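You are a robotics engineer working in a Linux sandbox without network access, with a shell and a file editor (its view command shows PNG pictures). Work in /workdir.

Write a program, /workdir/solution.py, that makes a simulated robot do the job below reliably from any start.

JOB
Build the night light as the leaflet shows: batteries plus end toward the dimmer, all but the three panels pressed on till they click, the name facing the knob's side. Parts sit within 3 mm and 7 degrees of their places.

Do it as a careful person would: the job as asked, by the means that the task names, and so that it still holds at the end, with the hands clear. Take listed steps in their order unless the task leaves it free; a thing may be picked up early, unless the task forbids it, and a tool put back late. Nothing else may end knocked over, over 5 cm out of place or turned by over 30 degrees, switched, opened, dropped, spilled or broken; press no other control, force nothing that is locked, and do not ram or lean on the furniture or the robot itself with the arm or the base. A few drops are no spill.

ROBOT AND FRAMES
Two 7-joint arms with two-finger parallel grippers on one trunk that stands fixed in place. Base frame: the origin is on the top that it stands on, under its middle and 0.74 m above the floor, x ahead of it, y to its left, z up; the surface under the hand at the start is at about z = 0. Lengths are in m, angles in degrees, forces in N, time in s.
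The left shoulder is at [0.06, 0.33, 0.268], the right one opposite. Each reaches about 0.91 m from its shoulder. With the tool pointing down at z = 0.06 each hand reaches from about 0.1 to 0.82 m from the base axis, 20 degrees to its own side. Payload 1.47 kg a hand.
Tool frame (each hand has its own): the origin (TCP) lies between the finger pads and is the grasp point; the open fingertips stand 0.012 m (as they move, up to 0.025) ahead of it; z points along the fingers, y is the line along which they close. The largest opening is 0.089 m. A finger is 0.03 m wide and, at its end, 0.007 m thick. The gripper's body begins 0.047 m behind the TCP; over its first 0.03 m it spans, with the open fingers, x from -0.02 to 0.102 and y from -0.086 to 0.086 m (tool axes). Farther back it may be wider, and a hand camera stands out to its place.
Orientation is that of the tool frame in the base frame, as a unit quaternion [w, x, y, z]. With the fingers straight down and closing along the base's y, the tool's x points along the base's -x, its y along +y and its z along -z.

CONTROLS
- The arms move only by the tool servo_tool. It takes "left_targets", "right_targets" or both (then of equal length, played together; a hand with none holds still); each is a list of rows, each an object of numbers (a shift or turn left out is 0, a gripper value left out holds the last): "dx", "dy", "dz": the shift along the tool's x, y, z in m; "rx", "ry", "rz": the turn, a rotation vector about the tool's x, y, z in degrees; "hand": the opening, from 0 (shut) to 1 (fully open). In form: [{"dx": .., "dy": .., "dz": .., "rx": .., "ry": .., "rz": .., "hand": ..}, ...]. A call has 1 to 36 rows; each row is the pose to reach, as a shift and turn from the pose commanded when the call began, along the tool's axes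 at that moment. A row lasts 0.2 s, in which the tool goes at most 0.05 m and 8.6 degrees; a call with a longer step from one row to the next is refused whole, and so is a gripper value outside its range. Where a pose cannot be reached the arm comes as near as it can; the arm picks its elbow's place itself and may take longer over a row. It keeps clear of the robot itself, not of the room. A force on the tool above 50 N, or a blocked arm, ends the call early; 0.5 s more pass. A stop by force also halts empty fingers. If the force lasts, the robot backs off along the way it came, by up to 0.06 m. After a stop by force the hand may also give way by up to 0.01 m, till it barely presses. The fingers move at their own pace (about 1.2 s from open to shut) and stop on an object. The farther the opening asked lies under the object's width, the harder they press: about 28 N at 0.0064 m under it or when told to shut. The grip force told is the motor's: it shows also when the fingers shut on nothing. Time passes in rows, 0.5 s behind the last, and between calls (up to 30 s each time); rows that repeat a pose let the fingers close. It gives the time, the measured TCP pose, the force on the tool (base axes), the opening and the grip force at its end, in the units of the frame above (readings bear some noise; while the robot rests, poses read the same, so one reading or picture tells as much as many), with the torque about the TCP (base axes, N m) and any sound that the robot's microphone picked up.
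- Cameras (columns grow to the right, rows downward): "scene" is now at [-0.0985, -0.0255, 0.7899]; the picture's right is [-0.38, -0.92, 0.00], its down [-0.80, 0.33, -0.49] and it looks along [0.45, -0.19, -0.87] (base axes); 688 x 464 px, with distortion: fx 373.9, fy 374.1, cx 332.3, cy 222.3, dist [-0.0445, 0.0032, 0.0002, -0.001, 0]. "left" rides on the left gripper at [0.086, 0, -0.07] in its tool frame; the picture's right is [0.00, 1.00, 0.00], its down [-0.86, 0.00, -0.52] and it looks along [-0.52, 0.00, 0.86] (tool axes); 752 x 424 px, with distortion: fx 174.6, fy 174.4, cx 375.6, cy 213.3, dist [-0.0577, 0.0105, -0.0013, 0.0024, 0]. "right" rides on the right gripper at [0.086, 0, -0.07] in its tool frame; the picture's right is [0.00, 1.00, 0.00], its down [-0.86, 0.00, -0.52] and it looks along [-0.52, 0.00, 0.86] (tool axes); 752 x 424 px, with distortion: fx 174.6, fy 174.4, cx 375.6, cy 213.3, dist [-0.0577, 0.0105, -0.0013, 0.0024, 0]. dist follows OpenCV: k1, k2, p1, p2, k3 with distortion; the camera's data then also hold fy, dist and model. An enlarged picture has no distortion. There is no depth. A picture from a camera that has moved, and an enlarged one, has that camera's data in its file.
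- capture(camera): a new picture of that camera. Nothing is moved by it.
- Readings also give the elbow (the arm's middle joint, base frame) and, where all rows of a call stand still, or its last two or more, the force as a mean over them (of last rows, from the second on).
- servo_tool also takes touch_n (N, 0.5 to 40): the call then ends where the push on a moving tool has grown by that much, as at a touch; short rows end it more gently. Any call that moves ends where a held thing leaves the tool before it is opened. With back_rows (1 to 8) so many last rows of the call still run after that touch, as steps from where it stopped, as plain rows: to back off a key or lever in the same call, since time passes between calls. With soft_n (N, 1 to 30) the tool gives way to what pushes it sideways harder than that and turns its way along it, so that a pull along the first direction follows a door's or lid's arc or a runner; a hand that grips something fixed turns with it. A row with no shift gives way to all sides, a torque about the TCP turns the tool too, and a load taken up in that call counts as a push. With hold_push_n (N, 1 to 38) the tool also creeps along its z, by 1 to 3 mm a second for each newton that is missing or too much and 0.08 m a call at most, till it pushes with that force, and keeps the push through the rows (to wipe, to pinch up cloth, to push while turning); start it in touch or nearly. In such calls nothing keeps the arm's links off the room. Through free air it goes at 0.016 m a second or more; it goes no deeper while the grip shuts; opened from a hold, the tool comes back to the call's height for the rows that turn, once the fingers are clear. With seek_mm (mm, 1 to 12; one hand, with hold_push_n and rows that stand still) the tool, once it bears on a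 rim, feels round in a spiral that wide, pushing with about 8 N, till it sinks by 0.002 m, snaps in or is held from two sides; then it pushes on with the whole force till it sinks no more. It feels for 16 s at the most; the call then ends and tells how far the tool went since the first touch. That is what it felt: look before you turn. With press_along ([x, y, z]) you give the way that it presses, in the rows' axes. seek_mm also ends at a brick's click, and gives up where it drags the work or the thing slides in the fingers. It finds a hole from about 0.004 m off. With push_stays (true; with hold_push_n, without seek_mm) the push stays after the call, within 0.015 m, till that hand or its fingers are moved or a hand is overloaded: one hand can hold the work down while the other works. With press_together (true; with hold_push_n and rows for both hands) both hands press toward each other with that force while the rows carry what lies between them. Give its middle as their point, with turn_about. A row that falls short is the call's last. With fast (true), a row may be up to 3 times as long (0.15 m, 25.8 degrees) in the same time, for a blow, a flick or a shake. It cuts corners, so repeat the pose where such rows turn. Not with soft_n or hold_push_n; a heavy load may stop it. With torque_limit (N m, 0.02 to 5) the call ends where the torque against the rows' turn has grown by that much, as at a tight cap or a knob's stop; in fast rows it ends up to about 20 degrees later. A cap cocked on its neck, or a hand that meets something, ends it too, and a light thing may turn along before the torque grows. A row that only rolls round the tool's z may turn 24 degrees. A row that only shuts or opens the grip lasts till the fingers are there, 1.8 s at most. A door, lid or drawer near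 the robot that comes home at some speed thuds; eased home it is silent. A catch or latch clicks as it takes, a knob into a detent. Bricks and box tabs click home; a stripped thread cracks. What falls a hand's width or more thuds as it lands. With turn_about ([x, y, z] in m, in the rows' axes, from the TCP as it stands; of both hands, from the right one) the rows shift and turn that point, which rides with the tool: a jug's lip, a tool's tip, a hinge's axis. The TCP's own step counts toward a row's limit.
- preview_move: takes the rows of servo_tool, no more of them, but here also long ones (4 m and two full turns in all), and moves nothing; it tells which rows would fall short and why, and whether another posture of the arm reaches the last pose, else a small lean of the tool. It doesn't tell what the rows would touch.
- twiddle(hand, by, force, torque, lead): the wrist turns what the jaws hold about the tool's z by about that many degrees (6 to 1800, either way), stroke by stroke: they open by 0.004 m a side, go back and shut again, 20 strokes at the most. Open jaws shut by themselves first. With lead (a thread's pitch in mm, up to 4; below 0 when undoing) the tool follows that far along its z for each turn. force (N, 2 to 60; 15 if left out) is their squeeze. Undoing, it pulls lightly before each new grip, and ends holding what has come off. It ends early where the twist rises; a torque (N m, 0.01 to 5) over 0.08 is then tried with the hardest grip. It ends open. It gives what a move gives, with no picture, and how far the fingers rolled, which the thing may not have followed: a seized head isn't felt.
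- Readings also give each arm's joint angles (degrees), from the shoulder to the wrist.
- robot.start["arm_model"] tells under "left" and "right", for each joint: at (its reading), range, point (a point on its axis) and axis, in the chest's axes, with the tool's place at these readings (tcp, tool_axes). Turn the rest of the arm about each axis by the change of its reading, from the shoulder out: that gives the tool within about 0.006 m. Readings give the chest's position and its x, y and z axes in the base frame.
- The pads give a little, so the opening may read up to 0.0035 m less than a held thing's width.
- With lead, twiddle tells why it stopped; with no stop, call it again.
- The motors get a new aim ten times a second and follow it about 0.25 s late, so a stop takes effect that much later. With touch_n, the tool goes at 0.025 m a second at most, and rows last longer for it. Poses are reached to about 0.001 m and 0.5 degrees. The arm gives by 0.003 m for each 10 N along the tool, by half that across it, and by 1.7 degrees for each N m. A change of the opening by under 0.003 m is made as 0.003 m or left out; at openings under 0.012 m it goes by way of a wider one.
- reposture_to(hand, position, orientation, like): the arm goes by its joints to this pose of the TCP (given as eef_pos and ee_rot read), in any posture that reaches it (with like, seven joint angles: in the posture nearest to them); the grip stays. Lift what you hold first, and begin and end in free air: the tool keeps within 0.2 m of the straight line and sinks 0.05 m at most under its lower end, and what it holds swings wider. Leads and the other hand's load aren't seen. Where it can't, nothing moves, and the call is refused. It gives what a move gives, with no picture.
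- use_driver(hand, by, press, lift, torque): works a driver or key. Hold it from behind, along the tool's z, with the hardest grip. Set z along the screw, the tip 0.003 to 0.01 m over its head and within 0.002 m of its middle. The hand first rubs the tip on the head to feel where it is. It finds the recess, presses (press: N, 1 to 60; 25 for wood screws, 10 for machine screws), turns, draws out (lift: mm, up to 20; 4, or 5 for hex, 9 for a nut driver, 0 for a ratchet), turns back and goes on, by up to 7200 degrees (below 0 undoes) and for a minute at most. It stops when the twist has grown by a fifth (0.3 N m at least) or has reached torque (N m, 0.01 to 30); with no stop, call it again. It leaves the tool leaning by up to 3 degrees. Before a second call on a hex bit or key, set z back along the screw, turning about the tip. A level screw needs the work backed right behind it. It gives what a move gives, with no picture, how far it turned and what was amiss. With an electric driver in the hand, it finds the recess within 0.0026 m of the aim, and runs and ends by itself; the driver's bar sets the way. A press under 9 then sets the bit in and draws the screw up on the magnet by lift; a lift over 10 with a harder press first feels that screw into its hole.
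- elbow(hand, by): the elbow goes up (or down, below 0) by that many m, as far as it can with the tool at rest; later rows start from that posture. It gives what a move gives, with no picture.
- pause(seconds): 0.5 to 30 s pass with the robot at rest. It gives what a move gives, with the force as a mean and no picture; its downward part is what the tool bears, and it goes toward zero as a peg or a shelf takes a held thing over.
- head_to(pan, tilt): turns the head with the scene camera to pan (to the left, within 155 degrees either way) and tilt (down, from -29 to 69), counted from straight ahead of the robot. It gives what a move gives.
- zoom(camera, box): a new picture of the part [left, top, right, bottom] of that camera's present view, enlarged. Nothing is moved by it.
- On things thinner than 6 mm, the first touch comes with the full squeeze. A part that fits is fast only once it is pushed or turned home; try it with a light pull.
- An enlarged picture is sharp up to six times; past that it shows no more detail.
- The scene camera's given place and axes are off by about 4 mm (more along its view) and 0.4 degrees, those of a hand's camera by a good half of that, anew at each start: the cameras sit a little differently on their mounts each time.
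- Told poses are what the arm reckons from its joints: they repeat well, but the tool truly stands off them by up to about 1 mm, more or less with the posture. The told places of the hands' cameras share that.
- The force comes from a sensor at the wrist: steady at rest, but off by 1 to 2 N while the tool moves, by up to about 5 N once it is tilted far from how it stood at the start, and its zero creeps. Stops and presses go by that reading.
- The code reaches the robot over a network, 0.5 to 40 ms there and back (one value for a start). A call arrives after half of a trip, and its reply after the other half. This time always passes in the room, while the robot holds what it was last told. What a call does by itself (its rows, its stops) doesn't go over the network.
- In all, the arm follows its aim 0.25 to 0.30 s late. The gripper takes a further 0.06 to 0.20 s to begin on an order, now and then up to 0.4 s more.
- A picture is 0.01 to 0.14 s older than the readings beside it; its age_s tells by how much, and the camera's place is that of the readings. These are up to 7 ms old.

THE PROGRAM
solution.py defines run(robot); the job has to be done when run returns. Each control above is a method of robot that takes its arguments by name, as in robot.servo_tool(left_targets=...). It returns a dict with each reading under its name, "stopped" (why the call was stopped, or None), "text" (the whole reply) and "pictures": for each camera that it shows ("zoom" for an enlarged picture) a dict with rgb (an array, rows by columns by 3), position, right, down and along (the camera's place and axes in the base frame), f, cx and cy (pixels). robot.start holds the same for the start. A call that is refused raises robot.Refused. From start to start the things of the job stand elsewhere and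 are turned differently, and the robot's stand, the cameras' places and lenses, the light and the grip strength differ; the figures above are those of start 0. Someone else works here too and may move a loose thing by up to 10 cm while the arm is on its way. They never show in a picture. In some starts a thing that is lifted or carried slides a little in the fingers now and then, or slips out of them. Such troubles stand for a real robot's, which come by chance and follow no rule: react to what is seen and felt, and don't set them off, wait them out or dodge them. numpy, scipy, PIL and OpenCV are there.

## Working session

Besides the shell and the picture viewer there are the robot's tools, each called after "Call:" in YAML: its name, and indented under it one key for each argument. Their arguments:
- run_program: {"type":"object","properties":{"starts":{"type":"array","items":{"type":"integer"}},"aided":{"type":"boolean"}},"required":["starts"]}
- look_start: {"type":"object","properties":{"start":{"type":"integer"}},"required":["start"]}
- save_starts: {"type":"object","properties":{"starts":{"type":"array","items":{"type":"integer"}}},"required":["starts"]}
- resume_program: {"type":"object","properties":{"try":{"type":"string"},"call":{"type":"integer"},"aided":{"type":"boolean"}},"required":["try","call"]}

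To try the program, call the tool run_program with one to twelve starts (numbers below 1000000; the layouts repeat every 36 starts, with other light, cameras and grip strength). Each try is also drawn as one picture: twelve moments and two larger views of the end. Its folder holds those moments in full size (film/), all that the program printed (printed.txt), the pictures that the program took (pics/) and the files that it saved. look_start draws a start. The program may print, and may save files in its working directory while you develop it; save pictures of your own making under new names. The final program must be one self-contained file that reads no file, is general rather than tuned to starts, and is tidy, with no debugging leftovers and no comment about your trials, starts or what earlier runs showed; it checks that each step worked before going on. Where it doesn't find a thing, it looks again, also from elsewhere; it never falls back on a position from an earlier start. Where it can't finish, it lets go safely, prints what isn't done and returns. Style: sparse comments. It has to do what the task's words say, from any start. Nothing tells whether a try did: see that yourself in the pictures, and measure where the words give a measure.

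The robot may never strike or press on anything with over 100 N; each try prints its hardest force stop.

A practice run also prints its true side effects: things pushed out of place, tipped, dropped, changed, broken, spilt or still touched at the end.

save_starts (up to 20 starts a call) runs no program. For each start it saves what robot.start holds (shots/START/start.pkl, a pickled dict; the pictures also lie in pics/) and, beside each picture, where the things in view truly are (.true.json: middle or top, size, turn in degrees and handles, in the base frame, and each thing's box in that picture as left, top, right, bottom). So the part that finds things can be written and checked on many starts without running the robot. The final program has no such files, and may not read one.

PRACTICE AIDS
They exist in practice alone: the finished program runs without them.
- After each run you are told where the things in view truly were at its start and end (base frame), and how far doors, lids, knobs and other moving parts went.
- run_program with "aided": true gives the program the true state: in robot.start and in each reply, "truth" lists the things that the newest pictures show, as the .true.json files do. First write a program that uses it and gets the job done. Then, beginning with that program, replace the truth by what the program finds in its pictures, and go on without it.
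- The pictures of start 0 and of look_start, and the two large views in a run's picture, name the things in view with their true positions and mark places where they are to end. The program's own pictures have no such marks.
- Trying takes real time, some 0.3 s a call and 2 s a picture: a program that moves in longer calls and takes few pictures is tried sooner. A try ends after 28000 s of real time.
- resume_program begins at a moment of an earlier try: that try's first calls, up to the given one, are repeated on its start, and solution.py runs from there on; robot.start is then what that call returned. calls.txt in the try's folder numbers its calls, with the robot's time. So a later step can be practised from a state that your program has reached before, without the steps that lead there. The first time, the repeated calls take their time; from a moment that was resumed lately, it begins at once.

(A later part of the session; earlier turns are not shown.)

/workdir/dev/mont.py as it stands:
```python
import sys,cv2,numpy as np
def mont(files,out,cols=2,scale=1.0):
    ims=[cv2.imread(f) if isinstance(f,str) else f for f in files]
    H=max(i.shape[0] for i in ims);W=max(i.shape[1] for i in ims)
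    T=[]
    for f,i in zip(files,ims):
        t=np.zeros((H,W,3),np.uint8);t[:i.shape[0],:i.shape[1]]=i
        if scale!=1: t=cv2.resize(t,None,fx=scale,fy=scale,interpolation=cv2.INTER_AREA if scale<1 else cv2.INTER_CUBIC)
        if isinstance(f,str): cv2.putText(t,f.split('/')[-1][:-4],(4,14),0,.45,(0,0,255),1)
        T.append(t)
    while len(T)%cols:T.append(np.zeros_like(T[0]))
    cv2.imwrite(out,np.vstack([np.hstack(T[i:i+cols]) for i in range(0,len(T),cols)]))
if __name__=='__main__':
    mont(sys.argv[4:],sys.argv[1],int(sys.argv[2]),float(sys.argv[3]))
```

Call:
run_program:
  starts: [27]
  aided: true

```text
start 27: the program ran to its end; ended at 80 s after 86 calls; force stops 0; side effects: none; picture: runs/007_start27/film.png
truly, at the start (base frame, m): night light base middle [0.247, -0.062, 0.026], turned 77.0 degrees; yellow moon panel middle [0.471, -0.206, 0.046], turned -84.0 degrees; blue name panel middle [0.48, -0.3, 0.06], turned -84.0 degrees; pink star panel middle [0.464, -0.131, 0.046], turned -84.0 degrees; battery middle [0.114, 0.121, 0.013], turned -76.0 degrees; battery middle [0.162, 0.133, 0.013], turned -76.0 degrees; white light strip middle [0.392, 0.267, 0.007], turned 42.0 degrees; wooden cover middle [0.24, -0.252, 0.018], turned -6.0 degrees; dimmer knob middle [0.188, 0.361, 0.009], turned 169.0 degrees; leaflet middle [0.605, 0.138, 0.133], turned -87.0 degrees; panel stand middle [0.473, -0.225, 0.009], turned -84.0 degrees; stock carton middle [0.65, 0.59, 0.04], turned -97.0 degrees
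truly, at the end (base frame, m): night light base middle [0.247, -0.062, 0.026], turned 77.0 degrees; yellow moon panel middle [0.471, -0.206, 0.046], turned -84.0 degrees; blue name panel middle [0.48, -0.3, 0.06], turned -84.0 degrees; pink star panel middle [0.464, -0.131, 0.046], turned -84.0 degrees; battery middle [0.114, 0.121, 0.013], turned -76.0 degrees; battery middle [0.162, 0.133, 0.013], turned -76.0 degrees; white light strip middle [0.392, 0.267, 0.007], turned 42.0 degrees; wooden cover middle [0.24, -0.252, 0.018], turned -6.0 degrees; dimmer knob middle [0.188, 0.361, 0.009], turned 169.0 degrees; battery board middle [0.137, 0.127, 0.005], turned -76.0 degrees; panel stand middle [0.473, -0.225, 0.009], turned -84.0 degrees; leaflet middle [0.605, 0.138, 0.133], turned -87.0 degrees
5, -56.1, 115.2, -175.4]
t=78.5 left pos [0.2999, 0.0498, 0.1993] F [-0.3, -0.3, -0.3] M [0.05, -0.03, 0.0] op 0.0884 0.1 stopped None []
gr3 [327. 309. 425. 409.] 3.76 times; it has an f, cx and cy of its own (421, 752, 3) 655.8 381.2 -367.2
[0.2999, 0.0498, 0.1993] [0.001, 1.0, 0.002, 0.0] [-26.2, -46.8, 63.6, 136.6, 42.9, 74.1, 13.8] [126.6, -90.2, -48.5, 140.5, -56.1, 115.1, -175.4]
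{'stopped': None, 'text': "left hand would fall short: row 3 (row 3: the arm would meet the robot's body; short by 0.069 m and 16.0 degrees; no clear posture reaches the last pose from here)", 'left hand would fall short': "row 3 (row 3: the arm would meet the robot's body; short by 0.069 m and 16.0 degrees; no clear posture reaches the last pose from here)", 'truth': [{'name': 'night light base', 'centre': [0.247, -0.062, 0.026], 'size': [0.196, 0.058, 0.052], 'yaw': 77.0, 'tilt': 0, 'foot_top_z': [0.0, 0.052]}, {'name': 'yellow moon panel', 'centre': [0.471, -0.206, 0.046], 'size': [0.046, 0.004, 0.082], 'yaw': -84.0, 'tilt': 0, 'foot_top_z': [0.005, 0.087]}, {'name': 'blue name panel', 'centre': [0.48, -0.3, 0.06], 'size': [0.072, 0.004, 0.11], 'yaw': -84.0, 'tilt': 0, 'foot_top_z': [0.005, 0.115]}, {'name': 'pink star panel', 'centre': [0.464, -0.131, 0.046], 'size': [0.048, 0.004, 0.081], 'yaw': -84.0, 'tilt': 0, 'foot_top_z': [0.005, 0.086]}, {'name': 'battery', 'centre': [0.114, 0.121, 0.013], 'size': [0.049, 0.014, 0.015], 'yaw': -76.0, 'tilt': 9, 'foot_top_z': [0.005, 0.021]}, {'name': 'battery', 'centre': [0.162, 0.133, 0.013], 'size': [0.049, 0.014, 0.015], 'yaw': -76.0, 'tilt': 9, 'foot_top_z': [0.005, 0.021]}, {'name': 'white light strip', 'centre': [0.392, 0.267, 0.007], 'size': [0.156, 0.014, 0.014], 'yaw': 42.0, 'tilt': 0, 'foot_top_z': [0.0, 0.014]}, {'name': 'wooden cover', 'centre': [0.24, -0.252, 0.018], 'size': [0.196, 0.058, 0.036], 'yaw': -6.0, 'tilt': 0, 'foot_top_z': [0.0, 0.036]}, {'name': 'dimmer knob', 'centre': [0.188, 0.361, 0.009], 'size': [0.022, 0.022, 0.017], 'yaw': 169.0, 'tilt': 0, 'foot_top_z': [0.0, 0.017]}, {'name': 'battery board', 'centre': [0.137, 0.127, 0.005], 'size': [0.09, 0.1, 0.009], 'yaw': -76.0, 'tilt': 0, 'foot_top_z': [0.0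, 0.009]}, {'name': 'panel stand', 'centre': [0.473, -0.225, 0.009], 'size': [0.26, 0.05, 0.017], 'yaw': -84.0, 'tilt': 0, 'foot_top_z': [0.0, 0.017]}, {'name': 'leaflet', 'centre': [0.605, 0.138, 0.133], 'size': [0.42, 0.193, 0.265], 'yaw': -87.0, 'tilt': 0, 'foot_top_z': [0.0, 0.265]}], 'pictures': {}}
```

```bash
cd /workdir; d=$(ls -d runs/*|tail -1); echo $d; grep -vE "^(right_|chest|head|left_elbow)" $d/printed.txt | cut -c1-400 | head -90
```

```text
runs/007_start27
t=3.7 right pos [0.2512, -0.5502, 0.3007] F [-0.2, 0.0, -0.3] M [-0.01, -0.02, 0.0] op 0.0888 0.1 stopped None []
t=5.9 left pos [0.3597, 0.0802, 0.1203] F [-0.1, 0.3, -0.3] M [-0.05, -0.03, 0.0] op 0.0888 0.1 stopped None []
pause 6.9 [0.3599, 0.0802, 0.1204] [0.001, 0.0, 1.0, 0.0] [0.1, 0.2, -0.3] 0.0888 None
pause 7.9 [0.3599, 0.0802, 0.1204] [0.001, 0.0, 1.0, 0.0] [-0.2, 0.0, 0.0] 0.0888 None
dict_keys(['stopped', 'text', '4.09 times; it has an f, cx and cy of its own', 'truth', 'pictures'])
dx 0.0003 8.7 [0.3599, 0.0802, 0.1204] [0.001, 0.0, 1.0, 0.0] [0.0, 0.3, -0.2] 0.0888 None
dx 0.0003 9.4 [0.3589, 0.08, 0.1203] [0.001, 0.0, 1.0, 0.0] [-0.2, 0.2, -0.1] 0.0888 None
dx 0.0003 10.1 [0.3588, 0.08, 0.1203] [0.001, 0.0, 1.0, 0.0] [0.3, -0.1, -0.3] 0.0888 None
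dx 0.0003 10.9 [0.3588, 0.08, 0.1203] [0.001, 0.0, 1.0, 0.0] [0.2, -0.2, -0.3] 0.0888 None
dx -0.0003 11.6 [0.3588, 0.08, 0.1203] [0.001, 0.0, 1.0, 0.0] [0.1, -0.3, -0.4] 0.0888 None
dx -0.0003 12.3 [0.3588, 0.08, 0.1203] [0.001, 0.0, 1.0, 0.0] [0.1, 0.0, -0.2] 0.0888 None
dx -0.0003 13.1 [0.3597, 0.0801, 0.1203] [0.001, 0.0, 1.0, 0.0] [0.2, 0.2, -0.1] 0.0888 None
dx -0.0003 13.8 [0.3597, 0.0802, 0.1203] [0.001, 0.0, 1.0, 0.0] [0.3, -0.1, 0.0] 0.0888 None
dx 0.002 14.6 [0.3578, 0.08, 0.1203] [0.001, 0.0, 1.0, 0.0] [0.3, 0.0, 0.1] 0.0888 None
dx -0.002 15.3 [0.3595, 0.0803, 0.1201] [0.001, 0.0, 1.0, 0.0] [0.3, 0.0, 0.1] 0.0888 None
dy 0.0003 16.0 [0.3595, 0.0803, 0.1201] [0.001, 0.0, 1.0, 0.0] [0.2, 0.2, 0.1] 0.0888 None
dy 0.0003 16.8 [0.3595, 0.0803, 0.1201] [0.001, 0.0, 1.0, 0.0] [0.1, 0.4, 0.0] 0.0888 None
dy 0.0003 17.5 [0.3597, 0.0811, 0.1201] [0.001, 0.0, 1.0, 0.0] [0.1, 0.2, -0.3] 0.0888 None
dy 0.0003 18.2 [0.3596, 0.081, 0.1201] [0.001, 0.0, 1.0, 0.0] [0.0, -0.1, -0.3] 0.0888 None
dy -0.0003 19.0 [0.3597, 0.081, 0.1201] [0.001, 0.0, 1.0, 0.0] [-0.2, 0.0, -0.1] 0.0888 None
dy -0.0003 19.7 [0.3596, 0.0802, 0.1201] [0.001, 0.0, 1.0, 0.0] [0.1, 0.0, -0.1] 0.0888 None
dy -0.0003 20.4 [0.3597, 0.0802, 0.1201] [0.001, 0.0, 1.0, 0.0] [0.3, 0.2, -0.2] 0.0888 None
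dy -0.0003 21.2 [0.3597, 0.0802, 0.1201] [0.001, 0.0, 1.0, 0.0] [0.1, 0.1, -0.1] 0.0888 None
dy 0.002 21.9 [0.3594, 0.0823, 0.1201] [0.001, 0.0, 1.0, 0.0] [0.2, -0.2, -0.2] 0.0888 None
dy -0.002 22.7 [0.3595, 0.0801, 0.1202] [0.001, 0.0, 1.0, 0.001] [0.1, -0.1, 0.2] 0.0888 None
dz 0.0003 23.4 [0.3595, 0.0801, 0.1203] [0.001, 0.0, 1.0, 0.0] [0.4, -0.3, 0.1] 0.0888 None
dz 0.0003 24.1 [0.3595, 0.0801, 0.1202] [0.001, 0.0, 1.0, 0.0] [0.5, -0.1, -0.1] 0.0888 None
dz 0.0003 24.9 [0.3595, 0.0801, 0.1202] [0.001, 0.0, 1.0, 0.0] [0.1, 0.0, 0.0] 0.0888 None
dz 0.0003 25.6 [0.3599, 0.0801, 0.1189] [0.001, 0.0, 1.0, 0.0] [0.2, 0.0, 0.0] 0.0888 None
dz -0.0003 26.4 [0.3598, 0.08, 0.119] [0.001, 0.0, 1.0, 0.0] [-0.1, 0.1, 0.0] 0.0888 None
dz -0.0003 27.1 [0.3595, 0.08, 0.1201] [0.001, 0.0, 1.0, 0.0] [-0.1, -0.2, -0.2] 0.0888 None
dz -0.0003 27.8 [0.3596, 0.08, 0.12] [0.001, 0.0, 1.0, 0.0] [-0.2, -0.1, 0.1] 0.0888 None
dz -0.0003 28.6 [0.3596, 0.08, 0.12] [0.001, 0.0, 1.0, 0.0] [-0.1, -0.2, 0.0] 0.0888 None
dz 0.002 29.3 [0.3597, 0.0802, 0.1184] [0.001, 0.0, 1.0, 0.0] [0.1, 0.0, -0.5] 0.0888 None
dz -0.002 30.0 [0.3598, 0.0799, 0.1207] [0.001, 0.0, 1.0, 0.0] [0.0, 0.2, 0.0] 0.0888 None
rz 0.2 30.8 [0.3599, 0.0801, 0.1206] [0.001, 0.0, 1.0, 0.0] [-0.2, 0.1, -0.2] 0.0888 None
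rz 0.2 31.5 [0.3599, 0.0801, 0.1205] [0.001, 0.005, 1.0, 0.0] [-0.1, 0.1, -0.3] 0.0888 None
rz 0.2 32.2 [0.3599, 0.0801, 0.1205] [0.001, 0.005, 1.0, 0.0] [-0.4, 0.0, -0.2] 0.0888 None
rz -0.2 33.0 [0.3599, 0.0801, 0.1205] [0.001, 0.005, 1.0, 0.0] [-0.2, 0.0, -0.3] 0.0888 None
rz -0.2 33.7 [0.3599, 0.0801, 0.1205] [0.001, 0.005, 1.0, 0.0] [0.0, 0.1, -0.2] 0.0888 None
rz -0.2 34.5 [0.3599, 0.0801, 0.1205] [0.001, 0.0, 1.0, 0.0] [-0.1, 0.0, -0.2] 0.0888 None
hand 0.75 35.8 [0.3599, 0.0801, 0.1204] [0.001, 0.0, 1.0, 0.0] [0.0, -0.1, -0.2] 0.0668 None
hand 0.5 37.1 [0.3599, 0.0801, 0.1204] [0.001, 0.0, 1.0, 0.0] [0.1, -0.1, -0.1] 0.0439 None
hand 0.3 38.3 [0.3598, 0.0801, 0.1203] [0.001, 0.0, 1.0, 0.0] [0.1, -0.1, -0.1] 0.0268 None
hand 0.15 39.4 [0.3598, 0.0801, 0.1203] [0.001, 0.0, 1.0, 0.001] [-0.4, 0.1, -0.4] 0.0127 None
hand 0.05 40.5 [0.3598, 0.0801, 0.1202] [0.001, 0.0, 1.0, 0.001] [0.0, -0.3, -0.3] 0.004 None
hand 0 41.5 [0.3598, 0.0801, 0.1202] [0.001, 0.0, 1.0, 0.001] [0.0, -0.1, -0.3] 0.0 None
t=42.6 left pos [0.3601, 0.0797, 0.0397] F [0.0, -0.3, 0.1] M [0.04, 0.0, 0.0] op 0.0 22.3 stopped None []
t=45.2 left pos [0.3604, 0.0801, 0.0247] F [-0.1, 0.3, 0.3] M [0.01, -0.02, 0.01] op 0.0 22.6 stopped stopped in row 10 (left hand): the force on the tool changed by as much as was asked; the commanded pose now lies on the row's line, as far along as the tool got []
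time: 45.2
left_eef_pos: [0.3604, 0.0801, 0.0247]
left_ee_rot: [-0.001, 0.0, 1.0, 0.003]
left_ft_force: [-0.1, 0.3, 0.3]
left_moment: [0.01, -0.02, 0.01]
left_opening: 0.0
left_grip_force: 22.6
left_joint angles: [-20.4, 18.4, 56.5, 143.8, -32.2, 29.9, -116.6]
left joints allow a turn about the tool's z of: [80.0, -310.0]
stopped in row 10 (left hand): the force on the tool changed by as much as was asked; the commanded pose now lies on the row's line, as far along as the tool got
pause 46.3 [0.3604, 0.0799, 0.0247] [0.0, 0.0, 1.0, 0.002] [-0.1, 0.3, 0.1] 0.0 None
down 1 47.0 [0.3604, 0.0799, 0.0247] [0.0, 0.0, 1.0, 0.003] [-1.1, 1.0, 3.3] 0.0 None
down 1 47.7 [0.3604, 0.0799, 0.0246] [0.0, 0.0, 1.0, 0.003] [-2.1, 2.1, 6.5] 0.0 None
up 48.5 [0.3602, 0.0799, 0.0618] [0.0, 0.0, 1.0, 0.002] [-0.4, -0.1, -0.5] 0.0 None
t=51.1 left pos [0.2349, -0.0596, 0.0816] F [-0.3, -0.4, 0.0] M [0.05, -0.05, -0.01] op 0.0 22.8 stopped None []
t=51.8 left pos [0.2357, -0.0597, 0.0479] F [-0.2, -0.3, 0.5] M [0.04, -0.02, 0.0] op 0.0 22.6 stopped None []
t=53.8 left pos [0.2348, -0.0592, 0.038] F [-0.9, 0.8, 3.7] M [0.06, -0.05, -0.01] op 0.0 22.8 stopped stopped in row 7 (left hand): the force on the tool changed by as much as was asked; the commanded pose now lies on the row's line, as far along as the tool got []
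pause 54.8 [0.2349, -0.0591, 0.038] [-0.001, -0.622, 0.783, -0.001] [-0.3, -0.2, 0.0] 0.0 None
up 55.6 [0.2359, -0.059, 0.0771] [0.0, -0.623, 0.782, -0.001] [0.1, -0.4, 0.1] 0.0 None
t=58.1 left pos [0.2997, 0.0497, 0.2007] F [-0.4, -0.2, 0.3] M [0.03, -0.05, 0.01] op 0.022 0.0 stopped None []
t=60.8 right pos [0.2992, -0.2507, 0.26] F [-0.3, 0.4, 0.1] M [-0.07, -0.06, 0.01] op 0.0888 0.0 stopped None []
t=63.8 right pos [0.3001, -0.1694, 0.2395] F [0.4, 0.8, 0.0] M [-0.12, 0.04, 0.0] op 0.0888 0.0 stopped None []
t=65.9 left pos [0.3006, 0.0495, 0.2002] F [-0.4, -0.2, 0.0] M [0.04, -0.06, 0.0] op 0.022 0.0 stopped None []
gr0 [327. 309. 425. 409.] 3.76 times; it has an f, cx and cy of its own (421, 752, 3) 655.8 381.2 -367.2
[0.3006, 0.0495, 0.2002] [-0.001, 0.002, 1.0, 0.001] [7.7, -22.6, 38.7, 139.1, 16.1, 60.0, -144.2] [126.6, -90.2, -48.5, 140.5, -56.1, 115.2, -175.3]
t=70.1 left pos [0.2994, 0.0506, 0.2001] F [-0.1, -0.2, -0.1] M [0.04, -0.01, 0.0] op 0.022 0.1 stopped None []
gr1 [327. 309. 425. 409.] 3.76 times; it has an f, cx and cy of its own (421, 752, 3) 655.8 381.2 -367.2
[0.2994, 0.0506, 0.2001] [0.001, 0.709, -0.705, 0.001] [-9.4, -30.9, 53.1, 138.6, 27.3, 63.8, -63.1] [126.6, -90.2, -48.5, 140.5, -56.1, 115.2, -175.4]
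t=74.4 left pos [0.3005, 0.0506, 0.2] F [-0.2, -0.1, 0.1] M [0.03, -0.02, 0.0] op 0.0884 0.0 stopped None []
gr2 [327. 309. 425. 409.] 3.76 times; it has an f, cx and cy of its own (421, 752, 3) 655.8 381.2 -367.2
[0.3005, 0.0506, 0.2] [0.001, 0.708, -0.707, 0.002] [-9.5, -30.7, 53.1, 138.6, 27.2, 63.7, -63.3] [126.6, -90.2, -48.5, 140.5, -56.1, 115.2, -175.4]
t=78.5 left pos [0.2999, 0.0498, 0.1993] F [-0.3, -0.3, -0.3] M [0.05, -0.03, 0.0] op 0.0884 0.1 stopped None []
gr3 [327. 309. 425. 409.] 3.76 times; it has an f, cx and cy of its own (421, 752, 3) 655.8 381.2 -367.2
[0.2999, 0.0498, 0.1993] [0.001, 1.0, 0.002, 0.0] [-26.2, -46.8, 63.6, 136.6, 42.9, 74.1, 13.8] [126.6, -90.2, -48.5, 140.5, -56.1, 115.1, -175.4]
{'stopped': None, 'text': "left hand would fall short: row 3 (row 3: the arm would meet the robot's body; short by 0.069 m and 16.0 degrees; no clear posture reaches the last pose from here)", 'left hand would fall short': "row 3 (row 3: the arm would meet the robot's body; short by 0.069 m and 16.0 degrees; no clear posture reaches the last pose from here)", 'truth': [{'name': 'night light base',
```

```bash
cd /workdir
cd runs/007_start27; python3 ../../dev/mont.py ../../pics/m.png 3 0.95 gz0.png gz1.png gz2.png gz3.png sc2.png g2.png
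```

```text
(no output)
```

View /workdir/pics/m.png

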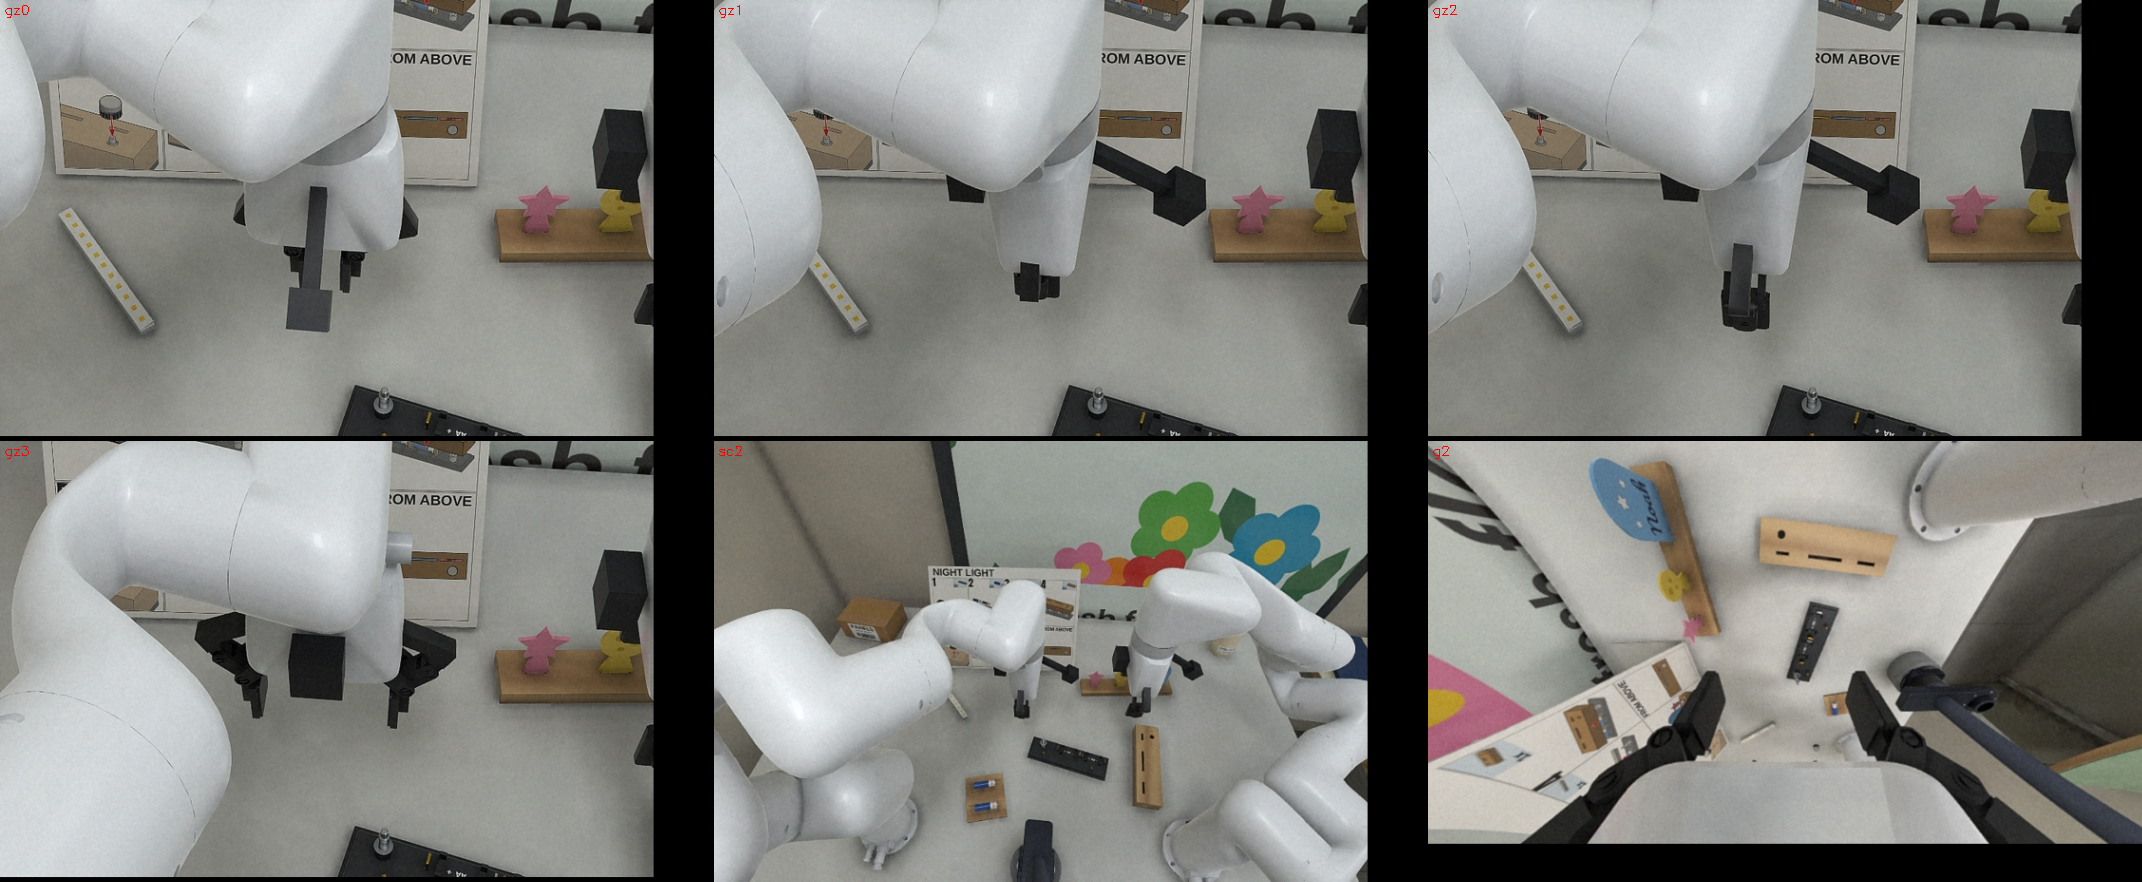

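```bash
cd /workdir; python3 - <<'E'
import pickle,numpy as np
from scipy.spatial.transform import Rotation as Ro
np.set_printoptions(precision=4,suppress=True,linewidth=150)
for s in (0,5):
  st=pickle.load(open(f'shots/{s}/start.pkl','rb'))
  for h in('left','right'):
    m=st['arm_model'][h]; P=np.array(m['point']);A=np.array(m['axis']);A/=np.linalg.norm(A,axis=1)[:,None]
    R=np.eye(3);t=np.zeros(3);o=[]
    for j in range(7):
        o.append(np.r_[R@P[j]+t,R@A[j]]); r=Ro.from_rotvec(-A[j]*m['at'][j],degrees=True).as_matrix(); t=t+R@(P[j]-r@P[j]);R=R@r
    print(s,h);print(np.array(o));print(R@m['tcp']+t,(R@np.array(m['tool_axes']).T).round(3).tolist())
E
```

```text
0 left
[[ 0.06    0.33    0.      0.      0.     -1.    ]
 [ 0.06    0.33    0.     -0.0001  1.      0.    ]
 [ 0.06    0.33    0.293   0.      0.     -1.    ]
 [ 0.1125  0.33    0.2931  0.      1.      0.    ]
 [ 0.0351  0.33    0.6356 -0.0001 -0.     -1.    ]
 [ 0.0351  0.33    0.6356  0.0001  1.     -0.    ]
 [-0.0409  0.33    0.7326 -0.     -0.     -1.    ]]
[-0.041   0.33    0.8824] [[-1.0, -0.0, 0.0], [0.0, -1.0, 0.0], [0.0, 0.0, 1.0]]
0 right
[[ 0.06   -0.33    0.      0.      0.      1.    ]
 [ 0.06   -0.33    0.      0.      1.      0.    ]
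 [ 0.06   -0.33    0.293  -0.0001  0.      1.    ]
 [ 0.1125 -0.33    0.2931  0.0001  1.     -0.    ]
 [ 0.035  -0.3299  0.6356 -0.      0.0001  1.    ]
 [ 0.035  -0.3299  0.6356  0.0001  1.     -0.    ]
 [-0.041  -0.33    0.7325 -0.     -0.      1.    ]]
[-0.041  -0.33    0.8823] [[-1.0, -0.0, -0.0], [0.0, -1.0, -0.0], [-0.0, -0.0, 1.0]]
5 left
[[ 0.06    0.33    0.      0.      0.     -1.    ]
 [ 0.06    0.33    0.      0.      1.      0.    ]
 [ 0.06    0.33    0.2931  0.0001 -0.     -1.    ]
 [ 0.1125  0.33    0.2931  0.      1.     -0.    ]
 [ 0.035   0.33    0.6356  0.     -0.     -1.    ]
 [ 0.035   0.33    0.6356  0.      1.     -0.0001]
 [-0.0409  0.33    0.7326  0.0002 -0.0002 -1.    ]]
[-0.041   0.3301  0.8824] [[-1.0, 0.0, -0.0], [-0.0, -1.0, 0.0], [-0.0, 0.0, 1.0]]
5 right
[[ 0.06   -0.33    0.      0.      0.      1.    ]
 [ 0.06   -0.33    0.      0.0001  1.      0.    ]
 [ 0.06   -0.33    0.2931  0.      0.      1.    ]
 [ 0.1126 -0.33    0.293  -0.      1.     -0.    ]
 [ 0.0351 -0.33    0.6355  0.     -0.      1.    ]
 [ 0.0351 -0.33    0.6355 -0.0001  1.      0.    ]
 [-0.0409 -0.33    0.7324 -0.     -0.0001  1.    ]]
[-0.0409 -0.3299  0.8822] [[-1.0, 0.0, -0.0], [-0.0, -1.0, -0.0], [-0.0, -0.0, 1.0]]
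```

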